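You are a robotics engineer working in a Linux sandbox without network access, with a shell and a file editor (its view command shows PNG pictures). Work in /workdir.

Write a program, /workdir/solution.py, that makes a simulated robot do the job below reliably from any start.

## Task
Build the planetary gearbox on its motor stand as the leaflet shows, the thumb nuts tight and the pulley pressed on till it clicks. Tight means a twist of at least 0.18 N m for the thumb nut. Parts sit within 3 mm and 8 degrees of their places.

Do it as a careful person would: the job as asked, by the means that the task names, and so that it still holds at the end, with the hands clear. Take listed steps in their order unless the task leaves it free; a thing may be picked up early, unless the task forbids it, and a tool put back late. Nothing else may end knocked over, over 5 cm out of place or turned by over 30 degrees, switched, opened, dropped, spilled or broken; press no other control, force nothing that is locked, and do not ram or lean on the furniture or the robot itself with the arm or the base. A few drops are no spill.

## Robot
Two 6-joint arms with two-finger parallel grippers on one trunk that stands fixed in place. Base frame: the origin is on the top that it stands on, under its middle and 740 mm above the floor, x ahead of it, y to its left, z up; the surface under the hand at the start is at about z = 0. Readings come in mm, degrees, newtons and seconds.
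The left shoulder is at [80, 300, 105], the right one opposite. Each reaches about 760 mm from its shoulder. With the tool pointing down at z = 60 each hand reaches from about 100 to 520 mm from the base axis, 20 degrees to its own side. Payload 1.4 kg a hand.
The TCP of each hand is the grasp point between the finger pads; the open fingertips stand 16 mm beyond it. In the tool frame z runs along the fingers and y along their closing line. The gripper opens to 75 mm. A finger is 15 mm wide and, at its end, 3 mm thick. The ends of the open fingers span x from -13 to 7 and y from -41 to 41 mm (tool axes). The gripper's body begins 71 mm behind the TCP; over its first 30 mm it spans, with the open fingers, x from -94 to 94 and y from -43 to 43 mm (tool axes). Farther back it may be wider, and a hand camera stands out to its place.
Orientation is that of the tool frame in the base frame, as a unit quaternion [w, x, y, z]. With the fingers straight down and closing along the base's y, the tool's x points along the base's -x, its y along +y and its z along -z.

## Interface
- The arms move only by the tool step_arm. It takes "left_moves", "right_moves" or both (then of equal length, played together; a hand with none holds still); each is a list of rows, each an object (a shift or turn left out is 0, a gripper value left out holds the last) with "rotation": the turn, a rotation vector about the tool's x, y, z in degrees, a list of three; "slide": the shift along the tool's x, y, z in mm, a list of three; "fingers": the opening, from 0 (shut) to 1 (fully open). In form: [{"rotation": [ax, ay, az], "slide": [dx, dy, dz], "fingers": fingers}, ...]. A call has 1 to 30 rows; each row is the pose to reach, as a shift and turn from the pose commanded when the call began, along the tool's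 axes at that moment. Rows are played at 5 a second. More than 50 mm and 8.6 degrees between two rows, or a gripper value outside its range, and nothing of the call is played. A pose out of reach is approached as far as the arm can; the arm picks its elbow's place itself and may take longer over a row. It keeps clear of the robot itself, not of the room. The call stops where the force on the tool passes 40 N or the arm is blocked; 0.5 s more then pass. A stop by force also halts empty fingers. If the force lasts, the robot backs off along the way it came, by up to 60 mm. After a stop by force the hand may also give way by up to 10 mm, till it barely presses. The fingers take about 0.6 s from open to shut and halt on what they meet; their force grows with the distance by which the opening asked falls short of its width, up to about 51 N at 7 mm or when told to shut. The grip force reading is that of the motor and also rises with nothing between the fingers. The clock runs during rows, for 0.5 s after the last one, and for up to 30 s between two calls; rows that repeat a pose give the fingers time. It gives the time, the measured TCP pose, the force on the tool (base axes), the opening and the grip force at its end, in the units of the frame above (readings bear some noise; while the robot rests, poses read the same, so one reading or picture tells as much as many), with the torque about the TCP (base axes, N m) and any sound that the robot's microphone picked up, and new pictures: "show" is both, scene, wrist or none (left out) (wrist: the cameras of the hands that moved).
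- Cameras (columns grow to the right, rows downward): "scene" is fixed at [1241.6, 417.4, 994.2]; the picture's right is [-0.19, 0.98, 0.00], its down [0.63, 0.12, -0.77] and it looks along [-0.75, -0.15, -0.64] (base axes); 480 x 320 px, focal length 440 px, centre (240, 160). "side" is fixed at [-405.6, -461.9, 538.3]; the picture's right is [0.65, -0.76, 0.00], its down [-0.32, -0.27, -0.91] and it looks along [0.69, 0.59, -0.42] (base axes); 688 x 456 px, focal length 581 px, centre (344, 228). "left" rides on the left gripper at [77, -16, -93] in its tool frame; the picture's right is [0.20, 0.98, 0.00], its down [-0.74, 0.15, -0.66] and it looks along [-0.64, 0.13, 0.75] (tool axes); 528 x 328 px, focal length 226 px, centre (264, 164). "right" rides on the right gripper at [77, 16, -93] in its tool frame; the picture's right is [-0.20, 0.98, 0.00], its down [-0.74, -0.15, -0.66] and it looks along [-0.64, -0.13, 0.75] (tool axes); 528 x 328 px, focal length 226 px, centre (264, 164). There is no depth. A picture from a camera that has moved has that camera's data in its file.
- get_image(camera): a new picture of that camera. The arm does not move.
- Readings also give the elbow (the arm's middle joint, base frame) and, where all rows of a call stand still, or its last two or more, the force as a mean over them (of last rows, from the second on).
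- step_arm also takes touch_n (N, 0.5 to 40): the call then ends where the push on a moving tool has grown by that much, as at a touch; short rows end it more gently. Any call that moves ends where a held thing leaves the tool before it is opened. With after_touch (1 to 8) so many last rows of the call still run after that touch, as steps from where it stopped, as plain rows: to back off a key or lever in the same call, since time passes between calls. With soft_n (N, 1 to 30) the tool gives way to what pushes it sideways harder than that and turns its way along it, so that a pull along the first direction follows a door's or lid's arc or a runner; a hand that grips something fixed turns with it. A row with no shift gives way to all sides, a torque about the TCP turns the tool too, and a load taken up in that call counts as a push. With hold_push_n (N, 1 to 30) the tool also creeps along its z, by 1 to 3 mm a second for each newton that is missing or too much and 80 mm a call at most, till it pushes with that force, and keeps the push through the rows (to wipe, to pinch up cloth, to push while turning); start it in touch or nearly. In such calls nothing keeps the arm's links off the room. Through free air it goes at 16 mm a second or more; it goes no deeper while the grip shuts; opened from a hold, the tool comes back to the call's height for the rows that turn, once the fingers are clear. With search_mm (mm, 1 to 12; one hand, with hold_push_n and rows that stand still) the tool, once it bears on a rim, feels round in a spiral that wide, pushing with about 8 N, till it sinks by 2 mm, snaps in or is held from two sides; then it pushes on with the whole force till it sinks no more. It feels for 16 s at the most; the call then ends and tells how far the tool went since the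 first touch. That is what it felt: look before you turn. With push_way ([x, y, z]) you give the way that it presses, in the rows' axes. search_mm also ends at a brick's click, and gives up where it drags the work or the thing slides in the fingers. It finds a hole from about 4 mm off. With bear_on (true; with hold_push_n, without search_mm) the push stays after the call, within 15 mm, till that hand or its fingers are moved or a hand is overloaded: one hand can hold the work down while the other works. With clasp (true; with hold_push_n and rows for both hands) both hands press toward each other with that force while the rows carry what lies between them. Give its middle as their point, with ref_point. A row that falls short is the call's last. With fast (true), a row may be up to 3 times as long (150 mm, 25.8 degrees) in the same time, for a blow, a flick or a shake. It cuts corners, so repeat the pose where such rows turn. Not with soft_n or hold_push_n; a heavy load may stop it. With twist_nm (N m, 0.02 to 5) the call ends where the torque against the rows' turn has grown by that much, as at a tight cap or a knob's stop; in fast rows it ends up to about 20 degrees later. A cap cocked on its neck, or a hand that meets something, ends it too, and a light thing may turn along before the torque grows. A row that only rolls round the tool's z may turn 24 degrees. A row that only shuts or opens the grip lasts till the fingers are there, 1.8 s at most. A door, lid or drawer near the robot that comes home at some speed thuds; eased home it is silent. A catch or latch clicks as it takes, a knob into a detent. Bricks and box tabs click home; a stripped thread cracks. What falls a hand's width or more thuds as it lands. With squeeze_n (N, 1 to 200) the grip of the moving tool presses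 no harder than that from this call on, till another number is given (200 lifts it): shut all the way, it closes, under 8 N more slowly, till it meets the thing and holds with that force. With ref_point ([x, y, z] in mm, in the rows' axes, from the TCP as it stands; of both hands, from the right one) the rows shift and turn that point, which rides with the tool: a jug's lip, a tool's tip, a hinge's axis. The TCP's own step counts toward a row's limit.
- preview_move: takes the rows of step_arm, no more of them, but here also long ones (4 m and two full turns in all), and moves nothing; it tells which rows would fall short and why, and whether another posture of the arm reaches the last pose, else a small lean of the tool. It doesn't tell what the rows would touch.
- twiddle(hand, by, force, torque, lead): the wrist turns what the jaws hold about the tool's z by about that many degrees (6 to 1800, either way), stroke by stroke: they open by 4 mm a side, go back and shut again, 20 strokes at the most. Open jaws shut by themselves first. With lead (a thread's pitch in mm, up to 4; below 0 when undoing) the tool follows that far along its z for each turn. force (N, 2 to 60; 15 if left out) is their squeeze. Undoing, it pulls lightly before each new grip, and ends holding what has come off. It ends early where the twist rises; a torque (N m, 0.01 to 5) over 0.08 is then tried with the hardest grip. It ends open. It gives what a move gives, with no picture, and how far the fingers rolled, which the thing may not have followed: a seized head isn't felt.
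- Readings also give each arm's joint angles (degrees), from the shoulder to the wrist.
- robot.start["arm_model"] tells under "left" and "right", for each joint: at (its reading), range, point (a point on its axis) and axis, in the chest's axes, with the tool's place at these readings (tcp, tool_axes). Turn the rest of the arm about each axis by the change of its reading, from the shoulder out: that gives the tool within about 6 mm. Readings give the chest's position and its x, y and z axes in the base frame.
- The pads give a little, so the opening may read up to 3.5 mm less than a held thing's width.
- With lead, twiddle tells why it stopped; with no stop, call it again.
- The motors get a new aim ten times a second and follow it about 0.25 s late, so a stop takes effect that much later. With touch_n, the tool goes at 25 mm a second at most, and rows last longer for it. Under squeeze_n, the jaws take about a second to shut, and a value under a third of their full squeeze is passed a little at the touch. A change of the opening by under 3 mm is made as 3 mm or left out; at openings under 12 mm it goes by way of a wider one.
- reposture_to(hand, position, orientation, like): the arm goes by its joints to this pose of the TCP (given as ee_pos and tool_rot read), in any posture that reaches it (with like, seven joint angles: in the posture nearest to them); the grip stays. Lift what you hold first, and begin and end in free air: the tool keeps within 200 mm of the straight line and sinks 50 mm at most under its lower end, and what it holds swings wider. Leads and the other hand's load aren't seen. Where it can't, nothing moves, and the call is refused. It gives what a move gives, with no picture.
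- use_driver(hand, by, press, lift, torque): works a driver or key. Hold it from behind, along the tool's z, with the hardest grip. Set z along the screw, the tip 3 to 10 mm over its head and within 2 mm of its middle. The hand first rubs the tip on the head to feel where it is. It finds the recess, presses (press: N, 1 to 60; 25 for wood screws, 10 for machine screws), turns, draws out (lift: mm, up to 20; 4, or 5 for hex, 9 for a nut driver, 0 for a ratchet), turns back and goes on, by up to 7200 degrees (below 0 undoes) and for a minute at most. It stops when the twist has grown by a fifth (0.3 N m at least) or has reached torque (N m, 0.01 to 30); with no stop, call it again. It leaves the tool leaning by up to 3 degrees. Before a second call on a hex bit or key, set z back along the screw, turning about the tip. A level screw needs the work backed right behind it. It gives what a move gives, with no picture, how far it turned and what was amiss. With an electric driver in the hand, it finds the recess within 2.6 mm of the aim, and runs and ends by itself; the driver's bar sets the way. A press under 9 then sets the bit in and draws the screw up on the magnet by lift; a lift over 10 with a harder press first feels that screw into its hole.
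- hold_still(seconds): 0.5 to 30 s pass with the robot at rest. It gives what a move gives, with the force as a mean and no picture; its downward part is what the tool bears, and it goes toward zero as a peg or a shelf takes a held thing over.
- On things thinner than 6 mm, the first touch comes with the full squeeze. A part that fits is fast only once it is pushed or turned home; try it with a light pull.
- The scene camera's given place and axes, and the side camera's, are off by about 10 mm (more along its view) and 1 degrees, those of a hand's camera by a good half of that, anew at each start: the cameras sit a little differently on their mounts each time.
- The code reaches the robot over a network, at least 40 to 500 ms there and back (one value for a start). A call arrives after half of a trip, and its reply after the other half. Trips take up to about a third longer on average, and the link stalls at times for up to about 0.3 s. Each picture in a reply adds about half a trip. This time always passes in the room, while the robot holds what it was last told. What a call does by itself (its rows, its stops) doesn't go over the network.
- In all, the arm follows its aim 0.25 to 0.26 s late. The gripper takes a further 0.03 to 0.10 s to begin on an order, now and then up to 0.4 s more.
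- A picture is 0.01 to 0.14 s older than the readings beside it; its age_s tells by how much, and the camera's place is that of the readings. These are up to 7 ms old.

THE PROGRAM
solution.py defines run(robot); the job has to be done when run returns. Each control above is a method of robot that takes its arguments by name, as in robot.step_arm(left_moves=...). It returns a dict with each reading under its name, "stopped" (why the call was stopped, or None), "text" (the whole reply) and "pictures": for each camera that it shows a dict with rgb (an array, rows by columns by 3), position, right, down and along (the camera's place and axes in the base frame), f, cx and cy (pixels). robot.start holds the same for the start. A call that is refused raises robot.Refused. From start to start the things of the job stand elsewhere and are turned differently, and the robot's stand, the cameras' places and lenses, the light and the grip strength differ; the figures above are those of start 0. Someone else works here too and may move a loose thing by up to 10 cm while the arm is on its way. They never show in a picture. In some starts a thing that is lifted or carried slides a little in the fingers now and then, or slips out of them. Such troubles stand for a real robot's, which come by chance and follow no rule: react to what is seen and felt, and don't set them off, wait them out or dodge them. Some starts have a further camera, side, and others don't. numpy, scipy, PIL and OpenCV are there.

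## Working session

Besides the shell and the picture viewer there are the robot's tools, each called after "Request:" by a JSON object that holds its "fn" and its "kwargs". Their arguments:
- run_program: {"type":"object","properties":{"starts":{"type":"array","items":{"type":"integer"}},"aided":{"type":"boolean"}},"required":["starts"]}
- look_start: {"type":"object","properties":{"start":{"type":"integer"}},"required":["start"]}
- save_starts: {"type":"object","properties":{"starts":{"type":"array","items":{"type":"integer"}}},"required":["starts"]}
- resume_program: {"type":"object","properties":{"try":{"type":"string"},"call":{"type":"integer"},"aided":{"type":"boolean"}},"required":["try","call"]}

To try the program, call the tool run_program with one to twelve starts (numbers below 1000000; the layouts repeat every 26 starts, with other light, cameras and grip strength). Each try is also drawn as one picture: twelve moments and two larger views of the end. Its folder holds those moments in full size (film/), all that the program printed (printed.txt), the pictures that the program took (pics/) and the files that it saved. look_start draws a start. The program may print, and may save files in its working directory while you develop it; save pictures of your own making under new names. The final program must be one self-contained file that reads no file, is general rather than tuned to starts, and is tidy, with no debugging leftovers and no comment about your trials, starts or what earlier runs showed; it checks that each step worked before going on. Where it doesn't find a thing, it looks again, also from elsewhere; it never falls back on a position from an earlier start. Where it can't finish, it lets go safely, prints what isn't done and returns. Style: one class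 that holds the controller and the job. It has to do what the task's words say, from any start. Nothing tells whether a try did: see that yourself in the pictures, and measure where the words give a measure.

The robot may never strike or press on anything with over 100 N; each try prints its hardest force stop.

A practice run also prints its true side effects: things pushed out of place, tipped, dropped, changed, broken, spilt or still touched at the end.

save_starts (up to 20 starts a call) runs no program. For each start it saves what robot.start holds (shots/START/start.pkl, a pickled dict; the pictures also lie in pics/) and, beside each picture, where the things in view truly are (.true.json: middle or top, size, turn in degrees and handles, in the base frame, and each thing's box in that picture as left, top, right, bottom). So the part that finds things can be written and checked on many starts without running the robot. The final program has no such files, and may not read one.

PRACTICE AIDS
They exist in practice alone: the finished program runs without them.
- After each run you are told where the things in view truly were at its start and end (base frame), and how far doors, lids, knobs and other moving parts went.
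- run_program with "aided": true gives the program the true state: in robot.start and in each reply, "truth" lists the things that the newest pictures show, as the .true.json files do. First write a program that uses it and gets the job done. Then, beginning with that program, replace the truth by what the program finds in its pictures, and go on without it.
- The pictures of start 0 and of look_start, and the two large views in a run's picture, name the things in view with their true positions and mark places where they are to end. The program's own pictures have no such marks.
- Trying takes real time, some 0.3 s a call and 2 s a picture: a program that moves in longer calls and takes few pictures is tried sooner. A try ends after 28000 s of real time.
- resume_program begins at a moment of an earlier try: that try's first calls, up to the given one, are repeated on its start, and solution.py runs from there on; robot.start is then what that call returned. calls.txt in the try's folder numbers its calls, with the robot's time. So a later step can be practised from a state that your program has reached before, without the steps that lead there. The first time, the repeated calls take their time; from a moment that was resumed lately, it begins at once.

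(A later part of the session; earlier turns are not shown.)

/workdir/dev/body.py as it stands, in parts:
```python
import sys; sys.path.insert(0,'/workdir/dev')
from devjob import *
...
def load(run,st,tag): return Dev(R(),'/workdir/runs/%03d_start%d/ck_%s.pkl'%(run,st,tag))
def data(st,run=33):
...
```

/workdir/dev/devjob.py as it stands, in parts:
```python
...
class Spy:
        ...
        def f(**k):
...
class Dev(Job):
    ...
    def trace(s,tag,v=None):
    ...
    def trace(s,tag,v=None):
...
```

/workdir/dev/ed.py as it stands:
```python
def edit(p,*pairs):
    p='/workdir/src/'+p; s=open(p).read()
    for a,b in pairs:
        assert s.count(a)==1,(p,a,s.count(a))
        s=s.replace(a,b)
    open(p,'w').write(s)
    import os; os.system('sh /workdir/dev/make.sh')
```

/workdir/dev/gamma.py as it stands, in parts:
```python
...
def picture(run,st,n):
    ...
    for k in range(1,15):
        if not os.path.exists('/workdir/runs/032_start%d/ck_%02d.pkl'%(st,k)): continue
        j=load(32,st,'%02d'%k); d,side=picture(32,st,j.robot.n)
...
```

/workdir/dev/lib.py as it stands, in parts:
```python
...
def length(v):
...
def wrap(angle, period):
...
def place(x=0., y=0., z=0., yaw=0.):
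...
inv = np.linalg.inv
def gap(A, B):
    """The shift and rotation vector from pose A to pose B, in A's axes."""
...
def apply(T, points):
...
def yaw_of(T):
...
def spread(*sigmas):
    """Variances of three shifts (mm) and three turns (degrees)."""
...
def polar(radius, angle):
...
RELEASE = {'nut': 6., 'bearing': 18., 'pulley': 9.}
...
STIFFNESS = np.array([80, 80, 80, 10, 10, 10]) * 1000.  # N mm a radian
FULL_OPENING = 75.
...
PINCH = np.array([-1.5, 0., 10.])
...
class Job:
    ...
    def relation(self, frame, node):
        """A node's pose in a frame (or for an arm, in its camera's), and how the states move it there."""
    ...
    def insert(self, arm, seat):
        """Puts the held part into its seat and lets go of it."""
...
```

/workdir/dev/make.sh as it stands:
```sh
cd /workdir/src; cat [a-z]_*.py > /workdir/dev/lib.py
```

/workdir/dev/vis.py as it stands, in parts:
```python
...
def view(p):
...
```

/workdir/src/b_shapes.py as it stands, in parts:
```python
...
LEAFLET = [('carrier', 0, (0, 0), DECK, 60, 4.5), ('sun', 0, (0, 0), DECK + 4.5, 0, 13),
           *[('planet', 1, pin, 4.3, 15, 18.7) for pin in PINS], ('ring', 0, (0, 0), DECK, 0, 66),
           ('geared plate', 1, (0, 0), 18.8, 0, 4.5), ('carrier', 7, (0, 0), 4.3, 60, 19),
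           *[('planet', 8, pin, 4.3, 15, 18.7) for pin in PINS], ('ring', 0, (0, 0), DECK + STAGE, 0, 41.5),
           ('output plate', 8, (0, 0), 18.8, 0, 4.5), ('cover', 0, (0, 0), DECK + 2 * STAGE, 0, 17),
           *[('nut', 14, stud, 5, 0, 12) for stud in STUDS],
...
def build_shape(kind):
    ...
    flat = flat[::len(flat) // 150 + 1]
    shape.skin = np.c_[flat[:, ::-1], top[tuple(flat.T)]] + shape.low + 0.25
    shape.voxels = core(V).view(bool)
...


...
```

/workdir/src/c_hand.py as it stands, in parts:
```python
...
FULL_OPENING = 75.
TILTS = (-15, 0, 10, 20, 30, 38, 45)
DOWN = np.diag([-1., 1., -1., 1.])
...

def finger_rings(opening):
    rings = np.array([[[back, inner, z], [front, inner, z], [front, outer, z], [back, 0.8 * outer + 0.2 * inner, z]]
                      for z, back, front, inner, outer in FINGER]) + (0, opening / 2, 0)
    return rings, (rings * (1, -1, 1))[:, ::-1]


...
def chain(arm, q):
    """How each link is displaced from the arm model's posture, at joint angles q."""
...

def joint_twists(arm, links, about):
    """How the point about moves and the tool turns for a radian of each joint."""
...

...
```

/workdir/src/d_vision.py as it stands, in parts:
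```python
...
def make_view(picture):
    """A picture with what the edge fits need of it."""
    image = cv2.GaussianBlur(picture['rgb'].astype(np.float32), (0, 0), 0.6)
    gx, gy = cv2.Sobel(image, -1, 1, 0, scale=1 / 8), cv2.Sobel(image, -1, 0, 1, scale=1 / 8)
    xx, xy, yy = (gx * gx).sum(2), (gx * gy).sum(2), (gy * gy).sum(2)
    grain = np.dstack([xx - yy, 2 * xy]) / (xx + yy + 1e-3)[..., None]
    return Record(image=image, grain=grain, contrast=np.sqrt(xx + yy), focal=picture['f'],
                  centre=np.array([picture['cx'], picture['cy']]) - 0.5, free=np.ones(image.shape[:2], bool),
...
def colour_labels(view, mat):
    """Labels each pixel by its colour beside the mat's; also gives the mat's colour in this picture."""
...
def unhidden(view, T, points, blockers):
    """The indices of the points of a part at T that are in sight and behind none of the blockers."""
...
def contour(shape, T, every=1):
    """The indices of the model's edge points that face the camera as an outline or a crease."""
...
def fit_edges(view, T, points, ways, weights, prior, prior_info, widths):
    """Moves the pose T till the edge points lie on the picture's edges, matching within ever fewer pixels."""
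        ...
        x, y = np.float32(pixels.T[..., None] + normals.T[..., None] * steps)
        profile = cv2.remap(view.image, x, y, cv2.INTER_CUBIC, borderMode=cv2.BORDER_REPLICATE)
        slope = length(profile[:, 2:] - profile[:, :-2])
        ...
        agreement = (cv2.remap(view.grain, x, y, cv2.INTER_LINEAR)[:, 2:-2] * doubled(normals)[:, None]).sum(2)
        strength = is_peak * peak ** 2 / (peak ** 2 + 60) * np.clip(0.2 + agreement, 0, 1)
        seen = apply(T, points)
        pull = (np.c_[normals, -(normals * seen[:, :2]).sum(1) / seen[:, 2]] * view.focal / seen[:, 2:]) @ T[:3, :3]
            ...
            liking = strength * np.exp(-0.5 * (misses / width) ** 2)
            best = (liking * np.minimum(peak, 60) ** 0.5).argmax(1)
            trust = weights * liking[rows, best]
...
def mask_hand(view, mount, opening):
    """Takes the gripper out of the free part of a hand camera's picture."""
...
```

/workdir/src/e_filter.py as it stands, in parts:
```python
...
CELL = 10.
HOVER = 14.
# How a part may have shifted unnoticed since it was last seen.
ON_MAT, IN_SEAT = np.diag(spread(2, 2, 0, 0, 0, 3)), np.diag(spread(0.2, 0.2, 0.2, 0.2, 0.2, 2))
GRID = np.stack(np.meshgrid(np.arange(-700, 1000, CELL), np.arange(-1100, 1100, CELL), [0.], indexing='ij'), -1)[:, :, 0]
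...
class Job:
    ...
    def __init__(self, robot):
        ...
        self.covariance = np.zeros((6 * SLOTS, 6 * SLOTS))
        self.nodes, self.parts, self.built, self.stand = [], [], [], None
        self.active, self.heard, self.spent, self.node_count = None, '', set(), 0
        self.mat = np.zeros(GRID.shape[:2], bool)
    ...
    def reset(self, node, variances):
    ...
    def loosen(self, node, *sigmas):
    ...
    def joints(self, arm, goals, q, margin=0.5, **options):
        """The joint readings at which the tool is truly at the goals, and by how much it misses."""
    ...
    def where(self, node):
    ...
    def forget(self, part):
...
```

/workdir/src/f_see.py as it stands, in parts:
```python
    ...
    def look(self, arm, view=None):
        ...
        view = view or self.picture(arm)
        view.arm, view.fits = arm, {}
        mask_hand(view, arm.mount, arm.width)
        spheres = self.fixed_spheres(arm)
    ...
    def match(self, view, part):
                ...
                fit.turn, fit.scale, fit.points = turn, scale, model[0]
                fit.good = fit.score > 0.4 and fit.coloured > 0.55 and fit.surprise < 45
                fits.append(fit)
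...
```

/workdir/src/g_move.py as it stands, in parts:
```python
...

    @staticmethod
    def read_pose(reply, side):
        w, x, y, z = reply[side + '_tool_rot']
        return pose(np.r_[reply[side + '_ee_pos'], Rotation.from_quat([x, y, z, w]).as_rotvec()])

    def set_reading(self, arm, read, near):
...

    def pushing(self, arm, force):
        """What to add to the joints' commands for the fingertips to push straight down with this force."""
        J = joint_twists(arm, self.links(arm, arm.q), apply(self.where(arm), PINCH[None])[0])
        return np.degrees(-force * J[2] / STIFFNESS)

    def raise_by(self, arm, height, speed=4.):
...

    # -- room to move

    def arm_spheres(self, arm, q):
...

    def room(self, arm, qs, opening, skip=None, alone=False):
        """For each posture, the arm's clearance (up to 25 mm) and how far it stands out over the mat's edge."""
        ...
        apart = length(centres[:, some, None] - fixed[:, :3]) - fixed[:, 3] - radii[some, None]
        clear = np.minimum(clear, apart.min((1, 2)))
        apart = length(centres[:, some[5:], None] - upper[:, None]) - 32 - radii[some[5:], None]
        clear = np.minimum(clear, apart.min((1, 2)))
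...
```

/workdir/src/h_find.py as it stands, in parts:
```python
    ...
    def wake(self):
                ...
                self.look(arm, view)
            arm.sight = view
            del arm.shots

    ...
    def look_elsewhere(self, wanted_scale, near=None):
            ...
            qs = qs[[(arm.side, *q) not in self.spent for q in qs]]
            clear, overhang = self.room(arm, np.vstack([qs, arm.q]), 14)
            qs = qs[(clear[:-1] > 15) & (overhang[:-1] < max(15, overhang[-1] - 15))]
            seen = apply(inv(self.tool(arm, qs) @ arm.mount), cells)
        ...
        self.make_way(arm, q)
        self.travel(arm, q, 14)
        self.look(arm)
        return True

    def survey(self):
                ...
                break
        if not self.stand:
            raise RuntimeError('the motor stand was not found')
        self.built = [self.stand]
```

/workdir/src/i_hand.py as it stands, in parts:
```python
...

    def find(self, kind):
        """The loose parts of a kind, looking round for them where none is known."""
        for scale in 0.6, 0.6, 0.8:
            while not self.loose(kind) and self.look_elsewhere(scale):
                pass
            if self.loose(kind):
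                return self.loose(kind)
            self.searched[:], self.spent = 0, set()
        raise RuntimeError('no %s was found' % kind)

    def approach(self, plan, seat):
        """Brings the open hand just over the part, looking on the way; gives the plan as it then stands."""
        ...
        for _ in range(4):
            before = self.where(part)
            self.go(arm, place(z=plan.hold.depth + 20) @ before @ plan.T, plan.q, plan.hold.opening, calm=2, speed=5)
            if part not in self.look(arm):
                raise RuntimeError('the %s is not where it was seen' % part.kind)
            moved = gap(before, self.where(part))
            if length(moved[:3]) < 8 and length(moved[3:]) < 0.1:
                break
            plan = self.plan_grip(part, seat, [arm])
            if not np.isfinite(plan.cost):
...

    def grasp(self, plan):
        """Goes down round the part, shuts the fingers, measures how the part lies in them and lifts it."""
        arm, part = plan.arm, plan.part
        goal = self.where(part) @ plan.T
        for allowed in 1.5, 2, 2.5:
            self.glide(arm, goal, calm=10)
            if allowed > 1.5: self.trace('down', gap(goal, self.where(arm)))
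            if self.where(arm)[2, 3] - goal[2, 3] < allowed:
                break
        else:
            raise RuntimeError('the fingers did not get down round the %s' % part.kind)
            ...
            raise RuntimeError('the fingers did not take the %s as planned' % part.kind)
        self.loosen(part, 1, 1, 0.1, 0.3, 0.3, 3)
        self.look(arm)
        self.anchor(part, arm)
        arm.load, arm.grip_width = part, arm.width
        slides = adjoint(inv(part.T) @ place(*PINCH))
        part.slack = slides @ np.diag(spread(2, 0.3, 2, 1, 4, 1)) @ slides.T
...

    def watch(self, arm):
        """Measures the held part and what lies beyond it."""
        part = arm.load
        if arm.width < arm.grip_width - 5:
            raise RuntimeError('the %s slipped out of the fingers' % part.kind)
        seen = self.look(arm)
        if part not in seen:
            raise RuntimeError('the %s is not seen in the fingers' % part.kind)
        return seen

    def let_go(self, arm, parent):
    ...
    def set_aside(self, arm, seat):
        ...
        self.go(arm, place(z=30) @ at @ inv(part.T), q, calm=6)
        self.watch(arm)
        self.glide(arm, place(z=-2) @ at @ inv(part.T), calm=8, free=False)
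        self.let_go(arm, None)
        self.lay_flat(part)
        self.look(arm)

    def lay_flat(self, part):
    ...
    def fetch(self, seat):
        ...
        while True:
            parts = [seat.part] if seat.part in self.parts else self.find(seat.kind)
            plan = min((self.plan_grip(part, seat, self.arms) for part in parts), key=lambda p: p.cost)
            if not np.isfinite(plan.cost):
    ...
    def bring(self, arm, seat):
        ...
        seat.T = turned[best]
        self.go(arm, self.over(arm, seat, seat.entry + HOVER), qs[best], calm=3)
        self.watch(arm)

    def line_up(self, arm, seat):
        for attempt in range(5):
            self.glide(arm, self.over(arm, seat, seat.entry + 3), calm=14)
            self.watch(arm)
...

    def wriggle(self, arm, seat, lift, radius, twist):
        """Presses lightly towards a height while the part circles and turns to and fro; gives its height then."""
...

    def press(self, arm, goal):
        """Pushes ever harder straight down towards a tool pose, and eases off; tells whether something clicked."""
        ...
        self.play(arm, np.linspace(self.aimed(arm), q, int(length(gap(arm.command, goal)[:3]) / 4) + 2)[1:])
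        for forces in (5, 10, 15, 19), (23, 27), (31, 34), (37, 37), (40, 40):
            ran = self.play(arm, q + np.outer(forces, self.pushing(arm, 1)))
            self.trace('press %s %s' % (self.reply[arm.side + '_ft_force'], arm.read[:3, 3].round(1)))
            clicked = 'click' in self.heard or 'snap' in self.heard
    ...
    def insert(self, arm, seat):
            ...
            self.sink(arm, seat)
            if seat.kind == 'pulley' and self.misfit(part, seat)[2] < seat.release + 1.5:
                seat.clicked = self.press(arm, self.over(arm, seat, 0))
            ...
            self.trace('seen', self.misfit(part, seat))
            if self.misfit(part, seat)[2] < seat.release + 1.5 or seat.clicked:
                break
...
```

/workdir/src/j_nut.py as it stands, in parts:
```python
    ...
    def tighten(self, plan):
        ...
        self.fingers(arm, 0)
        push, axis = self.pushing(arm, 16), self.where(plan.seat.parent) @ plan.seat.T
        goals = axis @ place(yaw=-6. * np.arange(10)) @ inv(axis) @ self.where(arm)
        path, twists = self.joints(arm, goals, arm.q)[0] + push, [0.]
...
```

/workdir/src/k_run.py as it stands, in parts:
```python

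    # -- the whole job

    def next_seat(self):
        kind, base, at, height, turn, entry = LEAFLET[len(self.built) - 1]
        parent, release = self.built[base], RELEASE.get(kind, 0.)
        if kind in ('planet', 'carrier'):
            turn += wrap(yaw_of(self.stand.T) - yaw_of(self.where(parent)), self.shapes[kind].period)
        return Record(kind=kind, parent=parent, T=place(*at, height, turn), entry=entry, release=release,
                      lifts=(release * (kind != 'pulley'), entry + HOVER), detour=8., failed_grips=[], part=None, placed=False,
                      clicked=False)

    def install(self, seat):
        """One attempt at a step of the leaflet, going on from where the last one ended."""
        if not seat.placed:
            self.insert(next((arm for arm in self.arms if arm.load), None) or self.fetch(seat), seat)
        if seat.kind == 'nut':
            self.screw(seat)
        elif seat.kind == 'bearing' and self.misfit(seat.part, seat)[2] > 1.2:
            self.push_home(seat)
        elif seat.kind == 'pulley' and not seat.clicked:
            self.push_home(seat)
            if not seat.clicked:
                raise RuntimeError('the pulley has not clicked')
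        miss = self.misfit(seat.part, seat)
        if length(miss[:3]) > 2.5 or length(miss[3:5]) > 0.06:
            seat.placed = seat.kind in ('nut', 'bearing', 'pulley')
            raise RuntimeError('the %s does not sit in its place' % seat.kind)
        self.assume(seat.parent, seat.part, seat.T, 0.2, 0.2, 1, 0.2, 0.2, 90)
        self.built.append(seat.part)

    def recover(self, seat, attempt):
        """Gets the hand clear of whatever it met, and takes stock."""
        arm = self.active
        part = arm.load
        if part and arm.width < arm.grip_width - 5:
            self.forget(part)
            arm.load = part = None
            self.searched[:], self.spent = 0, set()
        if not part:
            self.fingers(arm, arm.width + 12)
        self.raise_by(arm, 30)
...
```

```bash
cd /workdir && cat runs/035_start8/printed.txt | cut -c1-220 | head -70
```

```text
t3 off [-0.78 -0.62] before [ 2.4  -1.41  5.31 -0.38 -0.42 -0.02] after [-0.54  0.45  1.61  0.26  0.54 -0.23] OK 7 s true [-0.83  0.67  1.   -0.  ]
t3w off [-0.96 -0.27] before [ 0.65 -2.03  5.11 -0.39 -0.42 -0.1 ] after [0.05 0.37 1.93 0.09 0.2  0.18] OK 7 s true [ 0.15  0.48  2.   -0.  ]
t4.5 off [ 0.4  -0.92] before [ 0.94 -2.14  5.29 -0.52 -0.28  0.14] after [-1.58  0.06  4.99  0.15  0.39  0.06] no 7 s true [-2.19 -1.1   5.   -0.  ]
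     spirals [-2.4  0.4  0.6]
spiral off [ 0.62 -0.78] before [ 1.46 -1.04  5.29 -0.31 -0.51 -0.  ] after [-2.36  0.37  0.61  0.64  0.81 -0.28] OK 7 s true [ 0.15  0.48 -0.   -0.  ]
t3 off [-0.13 -0.99] before [ 1.61 -1.09  5.28 -0.32 -0.48 -0.15] after [-1.41  0.97  1.07  0.49  0.3   0.24] OK 7 s true [ 0.15  0.48 -0.   -0.  ]
t3w off [ 0.65 -0.76] before [ 1.83 -1.5   5.26 -0.46 -0.55 -0.04] after [-1.56  0.92  1.12  0.18  0.55 -0.25] OK 7 s true [ 0.15  0.48 -0.   -0.  ]
t4.5 off [-0.31  0.95] before [ 1.79 -2.35  5.43 -0.43 -0.4  -0.06] after [-0.32 -0.3   4.89 -0.05  0.06 -0.04] no 7 s true [-0.83  0.67  4.   -0.  ]
     spirals [-1.9  0.5  1.2]
spiral off [0.98 0.18] before [ 1.53 -1.76  5.33 -0.34 -0.47 -0.17] after [-1.88  0.53  1.18  0.26  0.65 -0.21] OK 7 s true [ 0.15  0.48 -0.   -0.  ]
t3 off [-0.48 -0.88] before [ 1.78 -2.11  5.31 -0.34 -0.55  0.01] after [-1.17  0.62  1.61  0.15  0.56 -0.24] OK 7 s true [ 0.15  0.48  1.   -0.  ]
t3w off [-0.75 -0.66] before [ 2.47 -0.55  5.36 -0.41 -0.48 -0.08] after [0.22 1.43 0.7  0.27 0.48 0.16] OK 7 s true [ 0.15  0.48 -0.   -0.  ]
t4.5 off [ 1.   -0.02] before [ 1.79 -0.95  5.33 -0.44 -0.46 -0.15] after [-1.58  0.55  1.9   0.11  0.81  0.06] OK 7 s true [ 0.15  0.48  1.   -0.  ]
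     spirals [-0.5  1.4  2.4] [-0.3  1.4  1.9]
spiral off [-0.39 -0.92] before [ 1.14 -2.07  5.28 -0.55 -0.52  0.13] after [-0.31  1.36  1.87  0.1   0.16  0.12] OK 14 s true [ 0.15  0.48  1.   -0.  ]
t3 off [-0.77  0.64] before [ 0.78 -1.13  5.22 -0.51 -0.56  0.06] after [-0.74 -1.06  1.12  0.26 -0.04  0.19] OK 7 s true [ 0.15  0.48  1.   -0.  ]
   went in at once
t3w off [-0.99 -0.16] before [ 0.89 -2.8   5.35 -0.41 -0.43 -0.08] after [-0.38  0.26  1.38  0.43  0.5   0.21] OK 7 s true [ 0.15  0.48  1.   -0.  ]
t4.5 off [-1.    0.09] before [ 1.51 -1.43  5.24 -0.56 -0.51 -0.04] after [-0.24  0.41  1.4   0.08  0.45  0.35] OK 7 s true [ 0.15  0.48  1.   -0.  ]
     spirals [-2.4  0.2  1.7]
spiral off [ 0.92 -0.4 ] before [ 1.3  -0.21  5.32 -0.25 -0.52  0.15] after [-2.45  0.22  1.66  0.15  0.54 -0.12] OK 7 s true [ 0.15  0.48  1.   -0.  ]
   went in at once
t3 off [-0.44  0.9 ] before [ 1.2  -1.14  5.61 -0.47 -0.42  0.08] after [-0.83  0.1   4.72 -0.29  0.3  -0.07] no 7 s true [-1.02 -0.31  4.   -0.  ]
t3w off [-0.52  0.85] before [ 1.26 -1.08  5.31 -0.33 -0.5   0.1 ] after [-0.33 -0.13  1.98  0.21  0.38 -0.14] OK 7 s true [-0.04 -0.5   1.   -0.  ]
t4.5 off [ 0.77 -0.64] before [ 1.64 -1.08  5.41 -0.4  -0.42 -0.06] after [-1.36  1.38  0.97  0.16  0.61  0.4 ] OK 7 s true [-0.04 -0.5  -0.   -0.  ]
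     spirals [-0.4  0.8  1.4]
spiral off [-0.72 -0.7 ] before [ 1.52 -1.61  5.24 -0.18 -0.55 -0.03] after [-0.43  0.83  1.38  0.44  0.31  0.12] OK 7 s true [-0.04 -0.5   1.   -0.  ]
t3 off [ 0.5  -0.87] before [ 2.37 -0.56  5.44 -0.41 -0.34  0.11] after [-1.54  1.45  2.33 -0.05  0.31  0.18] OK 7 s true [-1.02 -0.31  2.   -0.  ]
t3w off [0.07 1.  ] before [ 1.58 -1.22  5.26 -0.54 -0.56  0.03] after [-0.98 -0.07  2.51 -0.37  0.24  0.31] no 7 s true [-1.02 -0.31  2.   -0.  ]
t4.5 off [0.93 0.36] before [ 0.77 -1.63  5.63 -0.43 -0.51 -0.  ] after [-2.29 -0.41  0.43  0.26  0.76 -0.37] OK 7 s true [-0.04 -0.5  -0.   -0.  ]
     spirals [-2.1 -0.9  1.3]
spiral off [0.59 0.81] before [ 0.58 -1.91  5.2  -0.46 -0.32 -0.15] after [-2.07 -0.91  1.26  0.02  0.57 -0.14] OK 7 s true [-1.02 -0.31  1.   -0.  ]
{'t3': [1, 1, 1, 1, 0, 1], 't3w': [1, 1, 1, 1, 1, 0], 't4.5': [0, 0, 1, 1, 1, 1], 'spiral': [1, 1, 1, 1, 1, 1]}
  TRUE stand [234.93 -16.42] 161.0 carr(-0.8 0.7 57.0 y60 t0)
```

```bash
cd /workdir && cp -r src src_032 && cat > /tmp/e1.py <<'EOF'
import sys; sys.path.insert(0,'/workdir/dev')
from ed import edit
edit('c_hand.py',
("TILTS = (-15, 0, 10, 20, 30, 38, 45)","TILTS = (-28, -15, 0, 10, 20, 30, 38, 45)"),
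("""

def finger_rings(opening):""","""# The coarse hulls by which the robot keeps a hand off itself: spheres on the hand (the camera's as on the right one)
# and on a finger, and rods (two ends and a radius) on the mast.
HAND_HULL = np.array([[-49, 0, -191, 46], [-26, 0, -79, 49], [-82, -27, -74, 24], [-82, 27, -74, 24],
                      [87, 17, -111, 19], [88, 32, -102, 7]], float)
FINGER_HULL = np.array([[-5, -1, -12, 21], [-2, 15, -56, 19], [-61, -2, -60, 38]], float)
MAST_HULL = np.array([[-3, 0, 30, -3, 0, 32, 48], [10, 0, 77, -219, 0, 591, 16]], float)


def finger_rings(opening):"""),
("""def joint_twists(arm, links, about):""","""def hand_hull(arm, q, opening):
    \"\"\"The centres and radii of the hand's coarse hull at joint angles q.\"\"\"
    finger = FINGER_HULL + (0, opening / 2, 0, 0)
    spheres = np.vstack([HAND_HULL * (1, np.sign(arm.told[1, 3]), 1, 1), finger, finger * (1, -1, 1, 1)])
    return apply(chain(arm, q)[..., 5, :, :] @ arm.home, spheres[:, :3]), spheres[:, 3]


def arm_hull(arm, q):
    \"\"\"The rods round an arm's foot, shoulder and upper arm at joint angles q.\"\"\"
    links = chain(arm, q) @ inv(chain(arm, np.zeros(6))) @ arm.foot
    rods = [(arm.foot, (0, -69, 37), (0, 69, 37), 39), (arm.foot, (0, 0, 96), (0, 0, 98), 54),
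            (links[..., 0, :, :], (-17, -9, 130), (22, 0, 98), 39),
            (links[..., 1, :, :], (4, 0, 112), (-27, 0, 351), 37)]
    return [(*np.moveaxis(apply(T, np.array([a, b], float)), -2, 0), radius) for T, a, b, radius in rods]


def from_rod(points, a, b, radius):
    offsets, way = points - a[..., None, :], (b - a)[..., None, :]
    along = np.clip((offsets * way).sum(-1) / (way * way).sum(-1), 0, 1)
    return length(offsets - along[..., None] * way) - radius


def joint_twists(arm, links, about):"""))
edit('g_move.py',
("""        clear = np.minimum(clear, apart.min((1, 2)))
        for part in self.parts:""","""        clear = np.minimum(clear, np.minimum(apart.min((1, 2)), self.leeway(arm, qs, opening, alone) - 5))
        for part in self.parts:"""),
("""    def room(self, arm, qs""","""    def leeway(self, arm, qs, opening, alone):
        \"\"\"For each posture, how far the hand is from where the robot would stop it for nearing itself.\"\"\"
        other = self.other(arm)
        centres, radii = hand_hull(arm, qs, opening)
        rods = arm_hull(arm, qs) + arm_hull(other, other.q)[:3 if alone else 4]
        rods += [(rod[:3], rod[3:6], rod[6]) for rod in MAST_HULL]
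        return np.min([from_rod(centres, *rod) - radii for rod in rods], (0, 2))

    def room(self, arm, qs"""))
EOF
python3 /tmp/e1.py && cat > /tmp/t1.py <<'EOF'
import sys; sys.path.insert(0,'/workdir/dev')
from body import *
for st in 0,1,2,5:
    j,arm,free,pairs=data(st); print(arm.pivots[:2],arm.told[1,3])
    for op in 14,47,75:
        p=pairs[pairs[:,0]==op]; f=free[free[:,0]==op][::5]
        print(st,op,'blocked',np.percentile(j.leeway(arm,p[:,7:],op,False),[1,50,95,99,100]).round(),'free',np.percentile(j.leeway(arm,f[:,1:],op,False),[0,1,10]).round(), 'room at blocked',np.percentile(j.room(arm,p[:,7:],op)[0],[95,99,100]).round())
EOF
python3 /tmp/t1.py
```

```text
[[ 60.  300.1  64.1]
 [ 80.  299.9 105. ]] -16.76075340911018
0 14 blocked [-13.  -4.  12.  18.  33.] free [-8. -1. 14.] room at blocked [-1.  6. 13.]
0 47 blocked [-12.  -3.   9.  16.  21.] free [-7. -0. 12.] room at blocked [-3.  3. 11.]
0 75 blocked [-15.  -3.   8.  17.  34.] free [-9. -2. 13.] room at blocked [-1.  6.  9.]
[[  60.  -300.    64.1]
 [  80.  -299.8  105. ]] 15.91694032559127
1 14 blocked [-15.  -3.  13.  40.  45.] free [-8.  1. 15.] room at blocked [-1. 10. 12.]
1 47 blocked [-13.  -3.  12.  20.  34.] free [-8.  1. 16.] room at blocked [-1.  6. 12.]
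1 75 blocked [-14.  -3.  16.  34.  49.] free [-5.  0. 12.] room at blocked [-0.  7. 11.]
[[ 60.  300.   64. ]
 [ 80.  299.8 104.9]] -17.14472666112698
2 14 blocked [-18.  -3.  10.  35.  46.] free [-17.  -1.  14.] room at blocked [-3.  3. 11.]
2 47 blocked [-13.  -3.  15.  30.  50.] free [-5. -0. 17.] room at blocked [-2.  6. 10.]
2 75 blocked [-14.  -4.   9.  32.  45.] free [-7. -1. 13.] room at blocked [-3.  2.  7.]
[[  60.  -300.1   64.2]
 [  80.  -299.9  105.1]] 15.935505291761785
5 14 blocked [-14.  -3.  11.  18.  32.] free [-2.  2. 17.] room at blocked [0. 6. 9.]
5 47 blocked [-12.  -2.  11.  18.  20.] free [-2.  1. 16.] room at blocked [ 0.  8. 13.]
5 75 blocked [-13.  -3.  15.  30.  74.] free [-4.  1. 14.] room at blocked [-2. 10. 13.]
```

```bash
cd /workdir && python3 - <<'EOF'
import sys; sys.path.insert(0,'/workdir/dev')
from ed import edit
edit('c_hand.py',("(4, 0, 112), (-27, 0, 351)","(24, 0, 112), (-7, 0, 351)"))
EOF
python3 /tmp/t1.py
```

```text
[[ 60.  300.1  64.1]
 [ 80.  299.9 105. ]] -16.76075340911018
0 14 blocked [-13.  -4.   2.   6.  33.] free [-8. -1. 13.] room at blocked [-5. -1.  0.]
0 47 blocked [-12.  -4.   2.   9.  21.] free [-7. -1. 11.] room at blocked [-6. -3. -2.]
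0 75 blocked [-15.  -4.   2.  10.  34.] free [-9. -2. 10.] room at blocked [-5. -2. -0.]
[[  60.  -300.    64.1]
 [  80.  -299.8  105. ]] 15.91694032559127
1 14 blocked [-15.  -4.   4.  40.  45.] free [-8.  1. 14.] room at blocked [-4. -2.  3.]
1 47 blocked [-13.  -4.   2.  12.  34.] free [-8. -1. 14.] room at blocked [-3. -1. -0.]
1 75 blocked [-14.  -4.   4.  34.  49.] free [-5. -0. 11.] room at blocked [-4. -0.  3.]
[[ 60.  300.   64. ]
 [ 80.  299.8 104.9]] -17.14472666112698
2 14 blocked [-18.  -4.   4.  35.  46.] free [-17.  -1.  13.] room at blocked [-5. -2.  2.]
2 47 blocked [-13.  -4.   3.  30.  50.] free [-5. -0. 15.] room at blocked [-4. -3. -1.]
2 75 blocked [-14.  -5.   2.  32.  45.] free [-7. -1. 12.] room at blocked [-5. -1.  2.]
[[  60.  -300.1   64.2]
 [  80.  -299.9  105.1]] 15.935505291761785
5 14 blocked [-14.  -4.   2.   6.  32.] free [-3.  1. 15.] room at blocked [-5. -3.  1.]
5 47 blocked [-12.  -3.   3.   8.  19.] free [-2.  1. 14.] room at blocked [-4. -2.  1.]
5 75 blocked [-13.  -4.   4.  30.  74.] free [-4.  1. 11.] room at blocked [-5. -1.  4.]
```

```bash
cd /workdir && cat > /tmp/e2.py <<'EOF'
import sys; sys.path.insert(0,'/workdir/dev')
from ed import edit
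edit('d_vision.py',
("""    image = cv2.GaussianBlur(picture['rgb'].astype(np.float32), (0, 0), 0.6)
""","""    rgb = picture['rgb'].astype(np.float32)
    image, light = (cv2.GaussianBlur(rgb ** gamma, (0, 0), 0.6) for gamma in (1, 2.2))
"""),
("""    return Record(image=image, grain=grain,""","""    return Record(image=image, light=light, grain=grain,"""),
("cv2.remap(view.image, x, y, cv2.INTER_CUBIC","cv2.remap(view.light, x, y, cv2.INTER_CUBIC"),
("""        strength = is_peak * peak ** 2 / (peak ** 2 + 60) * np.clip(0.2 + agreement, 0, 1)
""","""        contrast = 1.1 * cv2.remap(view.contrast, x, y, cv2.INTER_LINEAR)[:, 2:-2]
        strength = is_peak * contrast ** 2 / (contrast ** 2 + 60) * np.clip(0.2 + agreement, 0, 1)
"""),
("np.minimum(peak, 60) ** 0.5","np.minimum(contrast, 60) ** 0.5"))
edit('b_shapes.py',("top[tuple(flat.T)]] + shape.low + 0.25","top[tuple(flat.T)] - 2] + shape.low + 0.25"))
edit('f_see.py',("fit.good = fit.score > 0.4 and","fit.good = fit.score > (0.3 if part.parent else 0.4) and"))
EOF
python3 /tmp/e2.py; cat > dev/gamma2.py <<'EOF'
import sys; sys.path.insert(0,'/workdir/dev')
from gamma import *
for st in map(int,sys.argv[1:]):
    res={}
    for k in range(1,15):
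        if not os.path.exists('/workdir/runs/032_start%d/ck_%02d.pkl'%(st,k)): continue
        j=load(32,st,'%02d'%k); d,side=picture(32,st,j.robot.n)
        if d is None: continue
        arm=j.arms[side=='right']
        for p in j.built[1:]:
            kind,base,at,h,turn,e=LEAFLET[j.built.index(p)-1]; p.T=place(*at,h+0.2*(kind=='planet'),yaw_of(p.T))
        for g in 1,2.2:
            v=make_view(d); v.arm=arm; mask_hand(v,arm.mount,arm.width); v.labels,_=colour_labels(v,arm.mat_colour)
            if g==1: v.light=v.image
            for p in j.built:
                f=j.match(v,p)
                if not f or f.exposed<0.45: continue
                sh=p.shape; T0=j.relation(arm,p)[0]; bl=j.blockers(v,p,T0); i=contour(sh,f.T); i=i[unhidden(v,f.T,sh.points[i],[(sh,f.T)]+bl)]
                ff=fit_edges(v,f.T,sh.points[i],sh.ways[i],sh.weights[i],T0,np.diag(1/spread(5,5,5,.1,.1,3)),(1.1,0.8,0.8))
                c=np.array([[0,0,sh.height/2]]); res.setdefault((p.kind,g),[]).append((100*(length(apply(ff.T,c))/length(apply(T0,c))-1)[0],f.score))
    print(st,' | '.join('%s %s'%(kind[:4],' '.join('%.1f~%.1f(%.2f)'%(np.mean(res[kind,g],0)[0],np.std(res[kind,g],0)[0],np.mean(res[kind,g],0)[1]) for g in (1,2.2))) for kind in j.shapes if (kind,1) in res),flush=True)
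EOF
(OMP_NUM_THREADS=1 python3 dev/gamma2.py 0 2 6 & OMP_NUM_THREADS=1 python3 dev/gamma2.py 16 24 3 8; wait)
```

```text
0 stan 0.1~0.1(0.69) 0.1~0.1(0.70) | carr -0.8~0.4(0.80) -0.6~0.3(0.78) | sun -0.4~0.4(0.68) -0.1~0.3(0.67) | plan -0.3~0.5(0.57) 0.1~0.2(0.56) | ring -0.0~0.1(0.68) 0.0~0.1(0.67) | gear -0.7~0.0(0.68) -0.5~0.1(0.67) | outp -0.7~0.0(0.79) -0.3~0.0(0.79) | cove -0.1~0.0(0.74) -0.1~0.0(0.74)
16 stan -0.1~0.1(0.67) -0.1~0.1(0.67) | carr -0.5~0.2(0.80) -0.4~0.1(0.79) | sun -0.4~0.3(0.68) -0.3~0.2(0.67) | plan -0.1~0.5(0.59) 0.1~0.4(0.58) | ring 0.1~0.1(0.72) 0.1~0.1(0.72) | gear 0.2~0.2(0.68) 0.3~0.2(0.67) | outp -0.3~0.0(0.85) -0.1~0.0(0.84) | cove 0.1~0.0(0.78) 0.2~0.0(0.78)
2 stan 0.2~0.0(0.61) 0.1~0.1(0.62) | carr -1.3~0.2(0.74) -0.6~0.2(0.76) | sun -0.7~0.7(0.58) -0.3~0.2(0.58) | plan -1.0~0.8(0.48) -0.4~1.0(0.47) | ring 0.1~0.2(0.61) 0.2~0.1(0.64) | gear -1.2~0.0(0.62) -0.3~0.0(0.66) | outp -0.8~0.0(0.67) 0.1~0.0(0.69) | cove 0.1~0.0(0.74) 0.1~0.0(0.74)
24 stan -0.0~0.1(0.68) -0.1~0.1(0.68) | carr -0.7~0.1(0.82) -0.5~0.0(0.81) | sun -0.6~0.3(0.66) -0.2~0.2(0.65) | plan -0.3~0.6(0.58) -0.1~0.4(0.56) | ring -0.0~0.2(0.69) 0.0~0.2(0.70) | gear 0.5~0.6(0.65) 0.6~0.4(0.64) | outp -0.6~0.0(0.81) -0.1~0.0(0.81) | cove -0.0~0.0(0.72) -0.0~0.0(0.74)
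3 stan -0.0~0.1(0.62) -0.1~0.1(0.62) | carr -0.9~0.3(0.78) -0.6~0.3(0.77) | sun -0.3~0.3(0.67) -0.1~0.4(0.66) | plan -0.4~0.3(0.56) 0.1~0.5(0.55) | ring -0.0~0.1(0.65) -0.0~0.1(0.65) | gear 0.0~0.1(0.67) 0.2~0.2(0.66)
6 stan 0.1~0.1(0.59) -0.0~0.1(0.61) | carr -1.5~0.6(0.73) -0.8~0.4(0.76) | sun -0.8~0.6(0.62) -0.3~0.2(0.61) | plan -0.9~0.6(0.48) -0.2~0.4(0.49) | ring 0.1~0.1(0.61) 0.1~0.1(0.64) | gear -0.3~0.7(0.54) 0.3~0.9(0.54) | outp -1.7~0.0(0.67) -1.0~0.0(0.69) | cove -0.1~0.0(0.62) -0.1~0.0(0.66)
8 stan -0.0~0.1(0.66) -0.0~0.0(0.66) | carr -0.7~0.3(0.79) -0.4~0.2(0.77) | sun -0.1~0.3(0.68) 0.0~0.3(0.67) | plan -0.1~0.3(0.59) 0.2~0.2(0.57) | ring 0.0~0.1(0.64) 0.1~0.1(0.63) | gear 0.1~0.5(0.65) 0.2~0.3(0.63)
```

```bash
cd /workdir && cat > /tmp/e3.py <<'EOF'
import sys; sys.path.insert(0,'/workdir/dev')
from ed import edit
edit('e_filter.py',
("HOVER = 14.\n","HOVER = 14.\nSEATED = 2.6  # a part that seems no higher than this over its seat is home\n"),
("""        self.nodes, self.parts, self.built, self.stand = [], [], [], None
""","""        self.troubles = (RuntimeError, ValueError, cv2.error, robot.Refused)
        self.nodes, self.parts, self.built, self.stand, self.seat = [], [], [], None, None
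"""))
edit('g_move.py',
("""    def pushing(self, arm, force):
        \"\"\"What to add to the joints' commands for the fingertips to push straight down with this force.\"\"\"
        J = joint_twists(arm, self.links(arm, arm.q), apply(self.where(arm), PINCH[None])[0])
        return np.degrees(-force * J[2] / STIFFNESS)
""","""    def pushing(self, arm, point):
        \"\"\"What to add to the joints' commands to push a point straight down with 1 N, and how far the arm gives.\"\"\"
        levers = joint_twists(arm, self.links(arm, arm.q), point)[2]
        return np.degrees(-levers / STIFFNESS), levers @ (levers / STIFFNESS)
"""),
("""    # -- room to move
""","""    def get_clear(self, arm):
        \"\"\"Raises the hand as far as it takes for it and its load to stand free.\"\"\"
        lifts = np.arange(5, 90, 10)
        qs = self.joints(arm, place(z=lifts) @ self.where(arm), arm.q, firmness=20.)[0]
        self.raise_by(arm, lifts[(np.minimum(self.room(arm, qs, arm.width)[0], 12) - lifts / 100).argmax()])

    # -- room to move
"""))
edit('h_find.py',
("""            clear, overhang = self.room(arm, np.vstack([qs, arm.q]), 14)
""","""            clear, overhang = self.room(arm, np.vstack([qs, arm.q]), arm.width if arm.load else 14)
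"""),
("""        self.travel(arm, q, 14)
        self.look(arm)
        return True
""","""        self.travel(arm, q, None if arm.load else 14)
        self.look(arm)
        return True

    def look_for(self, name, found, near=None):
        \"\"\"Looks round, first near a spot and then ever more closely, till found() holds.\"\"\"
        for again, scale in enumerate((0.6, 0.6, 0.8)):
            if not found() and (again or near is not None):
                self.searched[:], self.spent = 0, set()
            while not found() and self.look_elsewhere(scale, near):
                pass
        if not found():
            raise RuntimeError('no %s was found' % name)
"""),
("""        if not self.stand:
            raise RuntimeError('the motor stand was not found')
        self.built = [self.stand]
""","""        self.look_for('motor stand', lambda: self.stand)
        self.built = [self.stand]
"""))
edit('i_hand.py',
("""    def find(self, kind):
        \"\"\"The loose parts of a kind, looking round for them where none is known.\"\"\"
        for scale in 0.6, 0.6, 0.8:
            while not self.loose(kind) and self.look_elsewhere(scale):
                pass
            if self.loose(kind):
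                return self.loose(kind)
            self.searched[:], self.spent = 0, set()
        raise RuntimeError('no %s was found' % kind)

""",""),
("""            before = self.where(part)
            self.go(arm, place(z=plan.hold.depth + 20) @ before @ plan.T, plan.q, plan.hold.opening, calm=2, speed=5)
            if part not in self.look(arm):
                raise RuntimeError('the %s is not where it was seen' % part.kind)
            moved = gap(before, self.where(part))
            if length(moved[:3]) < 8 and length(moved[3:]) < 0.1:
                break
""","""            before = self.where(part)
            self.go(arm, place(z=plan.hold.depth + 20) @ before @ plan.T, plan.q, plan.hold.opening, calm=2, speed=5)
            self.sight(arm, part, seat)
            moved = gap(before, self.where(part))
            cost = self.rate(arm, self.where(part) @ plan.T[None], (0, plan.hold.depth), plan.hold.opening, part)[0]
            if length(moved[:3]) < 8 and length(moved[3:]) < 0.1 and np.isfinite(cost):
                break
"""),
("""            if part not in self.look(arm):
                raise RuntimeError('the %s is not where it was seen' % part.kind)
            miss = gap(""","""            self.sight(arm, part, seat)
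            miss = gap("""),
("""    def approach(self, plan, seat):""","""    def sight(self, arm, part, seat):
        \"\"\"Measures the part that the hand is about to take; one that is gone is looked for round its last place.\"\"\"
        spot = self.where(part)[:3, 3]
        if part not in self.look(arm):
            seat.near = spot
            if part in self.loose() and part.misses:
                self.forget(part)
            part.misses += 1
            raise RuntimeError('the %s is not where it was seen' % part.kind)

    def approach(self, plan, seat):"""),
("""    def grasp(self, plan):
        \"\"\"Goes down round the part, shuts the fingers, measures how the part lies in them and lifts it.\"\"\"
""","""    def shut_on(self, plan):
        \"\"\"Goes down round the part and shuts the fingers on it.\"\"\"
"""),
("""        self.loosen(part, 1, 1, 0.1, 0.3, 0.3, 3)
        self.look(arm)
        self.anchor(part, arm)
        arm.load, arm.grip_width = part, arm.width
""","""
    def grasp(self, plan):
        \"\"\"Grips the part, measures how it lies in the fingers and lifts it.\"\"\"
        arm, part = plan.arm, plan.part
        self.shut_on(plan)
        self.loosen(part, 1, 1, 0.1, 0.3, 0.3, 3)
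        self.anchor(part, arm)
        arm.load, arm.grip_width = part, arm.width
        self.look(arm)
"""),
("""        \"\"\"Measures the held part and what lies beyond it.\"\"\"
        part = arm.load
        if arm.width < arm.grip_width - 5:
            raise RuntimeError('the %s slipped out of the fingers' % part.kind)
        seen = self.look(arm)
        if part not in seen:
            raise RuntimeError('the %s is not seen in the fingers' % part.kind)
        return seen
""","""        \"\"\"Measures the held part and what lies beyond it.\"\"\"
        if self.slipped(arm):
            raise RuntimeError('the %s slipped out of the fingers' % arm.load.kind)
        return self.look(arm)
"""),
("""    def watch(self, arm):""","""    @staticmethod
    def slipped(arm):
        return arm.load and arm.width < arm.grip_width - 5

    def watch(self, arm):"""),
("""            parts = [seat.part] if seat.part in self.parts else self.find(seat.kind)
""","""            if seat.part not in self.parts:
                self.look_for(seat.kind, lambda: self.loose(seat.kind), seat.near)
            parts = [seat.part] if seat.part in self.parts else self.loose(seat.kind)
"""),
("""        self.go(arm, self.over(arm, seat, seat.entry + HOVER), qs[best], calm=3)
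        self.watch(arm)
""","""        self.go(arm, self.over(arm, seat, seat.entry + HOVER), qs[best], calm=3)
        if not any(seen in self.built for seen in self.watch(arm)):
            self.stand.misses = 1
            self.look_for('motor stand', lambda: not self.stand.misses, self.stand.T[:3, 3])
            raise RuntimeError('the motor stand was not where it had been seen')
"""),
("""            self.watch(arm)
            miss = self.misfit(arm.load, seat)
            self.trace('line up', miss)
            if length(miss[:2]) < 0.35 + 0.1 * attempt and length(miss[3:]) < 0.015 + 0.005 * attempt:
                return
""","""            seen, miss = self.watch(arm), self.misfit(arm.load, seat)
            self.trace('line up', miss)
            if arm.load in seen and length(miss[:2]) < 0.5 + 0.25 * attempt and length(miss[3:]) < 0.015 + 0.005 * attempt:
                return
"""))
s=open('/workdir/src/i_hand.py').read()
a=s.index("    def wriggle("); b=s.index("    def press(")
edit('i_hand.py',(s[a:b],'''    def wriggle(self, arm, seat, centre, radius, twist):
        """Lets the part bear lightly on what it caught on while it spirals out and turns to and fro."""
        phase = np.linspace(0, 1, 30)
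        fade = np.minimum(1, 5 * (1 - phase))
        x, y = (centre + polar(radius * np.minimum(0.2 + phase, fade), 1190 * phase + self.random.uniform(0, 360))).T
        turns = twist * np.minimum(4 * phase, fade) * np.sin(4 * np.pi * phase)
        height = self.misfit(arm.load, seat)[2] - 0.5
        path = self.joints(arm, self.where(seat.parent) @ seat.T @ place(x, y, height, turns) @ inv(arm.load.T), arm.q)[0]
        push, give = self.pushing(arm, self.where(arm.load)[:3, 3])
        path += np.outer(4 * np.minimum(1, 8 * phase), push / give)
        self.play(arm, path + np.outer(1.8 * fade * (-1) ** np.arange(30), self.jiggle(arm, arm.q)))

    def work_loose(self, arm, seat, wanted):
        """Wriggles the caught part, ever wider and centred anew, till it drops; tells whether it did."""
        caught, centre = self.misfit(arm.load, seat)[2], np.zeros(2)
        for radius, twist in (2.2, 3), (2.2, 6), (3.2, 9):
            self.wriggle(arm, seat, centre, radius, twist * min(1, 20 / arm.load.shape.radius))
            miss = self.misfit(arm.load, seat)
            self.trace('wriggle', miss)
            if miss[2] < max(caught - 2.5, wanted):
                return True
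            centre -= 0.6 * miss[:2]
        return False

    def sink(self, arm, seat):
        """Lowers the lined-up part in short stages, working it past what it catches on."""
        lowest = seat.release - 3
        self.loosen(self.stand, 0.3, 0.3, 0, 0, 0, 0.3)
        for _ in range(20):
            lift = max(min(self.misfit(arm.load, seat)[2] - 8, seat.entry - 5), lowest)
            wanted = max(lift + 3.5, seat.release + 1.8)
            self.glide(arm, self.over(arm, seat, lift), speed=1.5, calm=6, free=False)
            self.trace('sink %.1f' % lift, self.misfit(arm.load, seat))
            caught = self.misfit(arm.load, seat)[2] > wanted
            if caught and not self.work_loose(arm, seat, wanted):
                return
            if lift == lowest and self.misfit(arm.load, seat)[2] < wanted:
                return

'''),
("""        for forces in (5, 10, 15, 19), (23, 27), (31, 34), (37, 37), (40, 40):
            ran = self.play(arm, q + np.outer(forces, self.pushing(arm, 1)))
""","""        for forces in (5, 10, 15, 19), (23, 27), (31, 34), (37, 37), (40, 40):
            ran = self.play(arm, q + np.outer(forces, self.pushing(arm, (self.where(arm) @ place(*PINCH))[:3, 3])[0]))
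"""),
("if seat.kind == 'pulley' and self.misfit(part, seat)[2] < seat.release + 1.5:","if seat.kind == 'pulley' and self.misfit(part, seat)[2] < seat.release + SEATED:"),
("if self.misfit(part, seat)[2] < seat.release + 1.5 or seat.clicked:","if self.misfit(part, seat)[2] < seat.release + SEATED or seat.clicked:"))
edit('j_nut.py',
("""        push, axis = self.pushing(arm, 16), self.where(plan.seat.parent) @ plan.seat.T
""","""        axis = self.where(plan.seat.parent) @ plan.seat.T
        push = 16 * self.pushing(arm, axis[:3, 3])[0]
"""))
open('/workdir/src/j_nut.py','a').write('''
    def square_up(self, heading):
        """Turns the gearbox back by the cover's boss where the work on the nuts has dragged it round."""
        cover = self.built[14]
        seat = self.make_seat('cover', self.stand, cover.T, 5.)
        for _ in range(3):
            turned = wrap(yaw_of(self.stand.T) - heading, 120)
            if abs(turned) < 14:
                return
            self.weigh_seat(seat)
            plan = self.approach(self.plan_grip(cover, seat, self.arms), seat)
            arm, before = plan.arm, self.stand.T
            self.shut_on(plan)
            turns = place(yaw=-np.linspace(0, np.clip(turned, -20, 20), 12))
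            start = self.where(arm)
            self.play(arm, self.joints(arm, before @ turns @ inv(before) @ start, arm.q)[0])
            self.stand.T = before @ place(yaw=yaw_of(self.where(arm) @ inv(start)))
            self.loosen(self.stand, 2, 2, 0, 0, 0, 3)
            self.play(arm, np.array([arm.q] * 3), [0, 0, plan.hold.opening])
            self.raise_by(arm, 30)
            self.look(arm)
''')
open('/workdir/src/k_run.py','w').write('''
    # -- the whole job

    @staticmethod
    def make_seat(kind, parent, T, entry):
        """A part's place on another, with what the attempts at filling it have learnt."""
        release = RELEASE.get(kind, 0.)
        return Record(kind=kind, parent=parent, T=T, entry=entry, release=release,
                      lifts=(release * (kind != 'pulley'), entry + HOVER), detour=8., failed_grips=[],
                      part=None, near=None, placed=False, clicked=False)

    def next_seat(self):
        kind, base, at, height, turn, entry = LEAFLET[len(self.built) - 1]
        parent = self.built[base]
        if kind in ('planet', 'carrier'):
            turn += wrap(yaw_of(self.stand.T) - yaw_of(self.where(parent)), self.shapes[kind].period)
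        return self.make_seat(kind, parent, place(*at, height, turn), entry)

    def install(self, seat):
        """One attempt at a step of the leaflet, going on from where the last one ended."""
        if not seat.placed:
            self.insert(next((arm for arm in self.arms if arm.load), None) or self.fetch(seat), seat)
        if seat.kind == 'nut' and self.misfit(seat.part, seat)[2] < seat.release + SEATED + 1:
            self.screw(seat)
        elif seat.kind == 'bearing' and self.misfit(seat.part, seat)[2] > 1.2:
            self.push_home(seat)
        elif seat.kind == 'pulley' and not seat.clicked:
            self.push_home(seat)
            if not seat.clicked:
                raise RuntimeError('the pulley has not clicked')
        miss = self.misfit(seat.part, seat)
        if length(miss[:2]) > 4 or not -4 < miss[2] < SEATED or length(miss[3:5]) > 0.08:
            seat.placed = seat.kind in RELEASE and length(miss[:2]) < 4 and miss[2] < seat.entry - 3
            raise RuntimeError('the %s does not sit in its place' % seat.kind)
        self.assume(seat.parent, seat.part, seat.T, 0.2, 0.2, 0.6, 0.2, 0.2, 90)
        self.built.append(seat.part)

    def trace_fall(self, arm, seat):
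        """Looks whether a part that slipped out fell onto its seat; else it will be looked for under the hand."""
        part, arm.load = arm.load, None
        seat.near = self.where(part)[:3, 3]
        over_seat = length(self.misfit(part, seat)[:2]) < 12
        part.T, part.parent, part.slack = seat.T @ place(z=seat.release), seat.parent, IN_SEAT
        self.fingers(arm, min(arm.grip_width + 8, FULL_OPENING))
        self.get_clear(arm)
        for lift in (seat.release, seat.entry) * int(over_seat):
            part.T = seat.T @ place(z=lift)
            self.reset(part, spread(1, 1, 2.5, 2, 2, 4))
            if part in self.look(arm) and arm.sight.fits[part.slot].score > 0.42:
                seat.placed = self.misfit(part, seat)[2] < seat.release + SEATED
                return
        self.forget(part)

    def recover(self, seat, regrip):
        """Gets the hands clear of whatever they met and takes stock; regrip puts a held part down."""
        for arm in self.arms:
            if self.slipped(arm):
                self.trace_fall(arm, seat)
        arm = self.active
        if not arm.load:
            self.fingers(arm, min(arm.width + 12, FULL_OPENING))
        self.get_clear(arm)
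        self.look(arm)
        for arm in self.arms:
            if arm.load and regrip:
                self.set_aside(arm, seat)

    def persist(self, name, action, attempts=8):
        """Does an action, recovering and trying anew while it fails."""
        for attempt in range(attempts):
            for step in [lambda: self.recover(self.seat, attempt % 2 == 0)] * (attempt > 0) + [action]:
                try:
                    step()
                    if step is action:
                        return
                except self.troubles as trouble:
                    print('%s: %s.' % (name, trouble))
        raise RuntimeError('%s failed' % name.lower())

    def build(self):
        self.wake()
        self.persist('The survey', self.survey)
        while len(self.built) <= len(LEAFLET):
            self.do_step()

    def do_step(self):
        self.seat = self.next_seat()
        if self.seat.kind == 'cover':
            self.heading = yaw_of(self.stand.T)
        if self.seat.kind == 'bearing':
            self.persist('Squaring the stand', lambda: self.square_up(self.heading))
        self.persist('Step %d (%s)' % (len(self.built), self.seat.kind), lambda: self.install(self.seat))

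    def withdraw(self):
        """Leaves both hands empty and drawn in."""
        for arm in self.arms:
            if arm.load:
                self.set_aside(arm, self.seat)
        for arm in self.arms:
            self.travel(arm, self.drawn_in(arm, arm.q[0]))

    def run(self):
        try:
            self.build()
            print('The gearbox is built.')
        except self.troubles as trouble:
            missing = [step[0] for step in LEAFLET[max(len(self.built) - 1, 0):]]
            print('Stopped: %s. Not fitted: %s.' % (trouble, ', '.join(missing)))
        try:
            self.persist('Drawing the hands back', self.withdraw, 3)
        except RuntimeError:
            print('The hands could not be drawn back.')
''')
edit('f_see.py',("        view.arm, view.fits = arm, {}\n","        view.arm, view.fits, arm.sight = arm, {}, view\n"))
edit('h_find.py',("            arm.sight = view\n",""))
EOF
python3 /tmp/e3.py && grep -n "sight" src/*.py | grep -v in_sight
```

```text
src/d_vision.py:58:    """The indices of the points of a part at T that are in sight and behind none of the blockers."""
src/f_see.py:11:        view.arm, view.fits, arm.sight = arm, {}, view
src/f_see.py:47:        """Fits a part's model near where it is expected; None where too little of it is in sight."""
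src/i_hand.py:34:    def sight(self, arm, part, seat):
src/i_hand.py:50:            self.sight(arm, part, seat)
src/i_hand.py:60:            self.sight(arm, part, seat)
src/k_run.py:49:            if part in self.look(arm) and arm.sight.fits[part.slot].score > 0.42:
```

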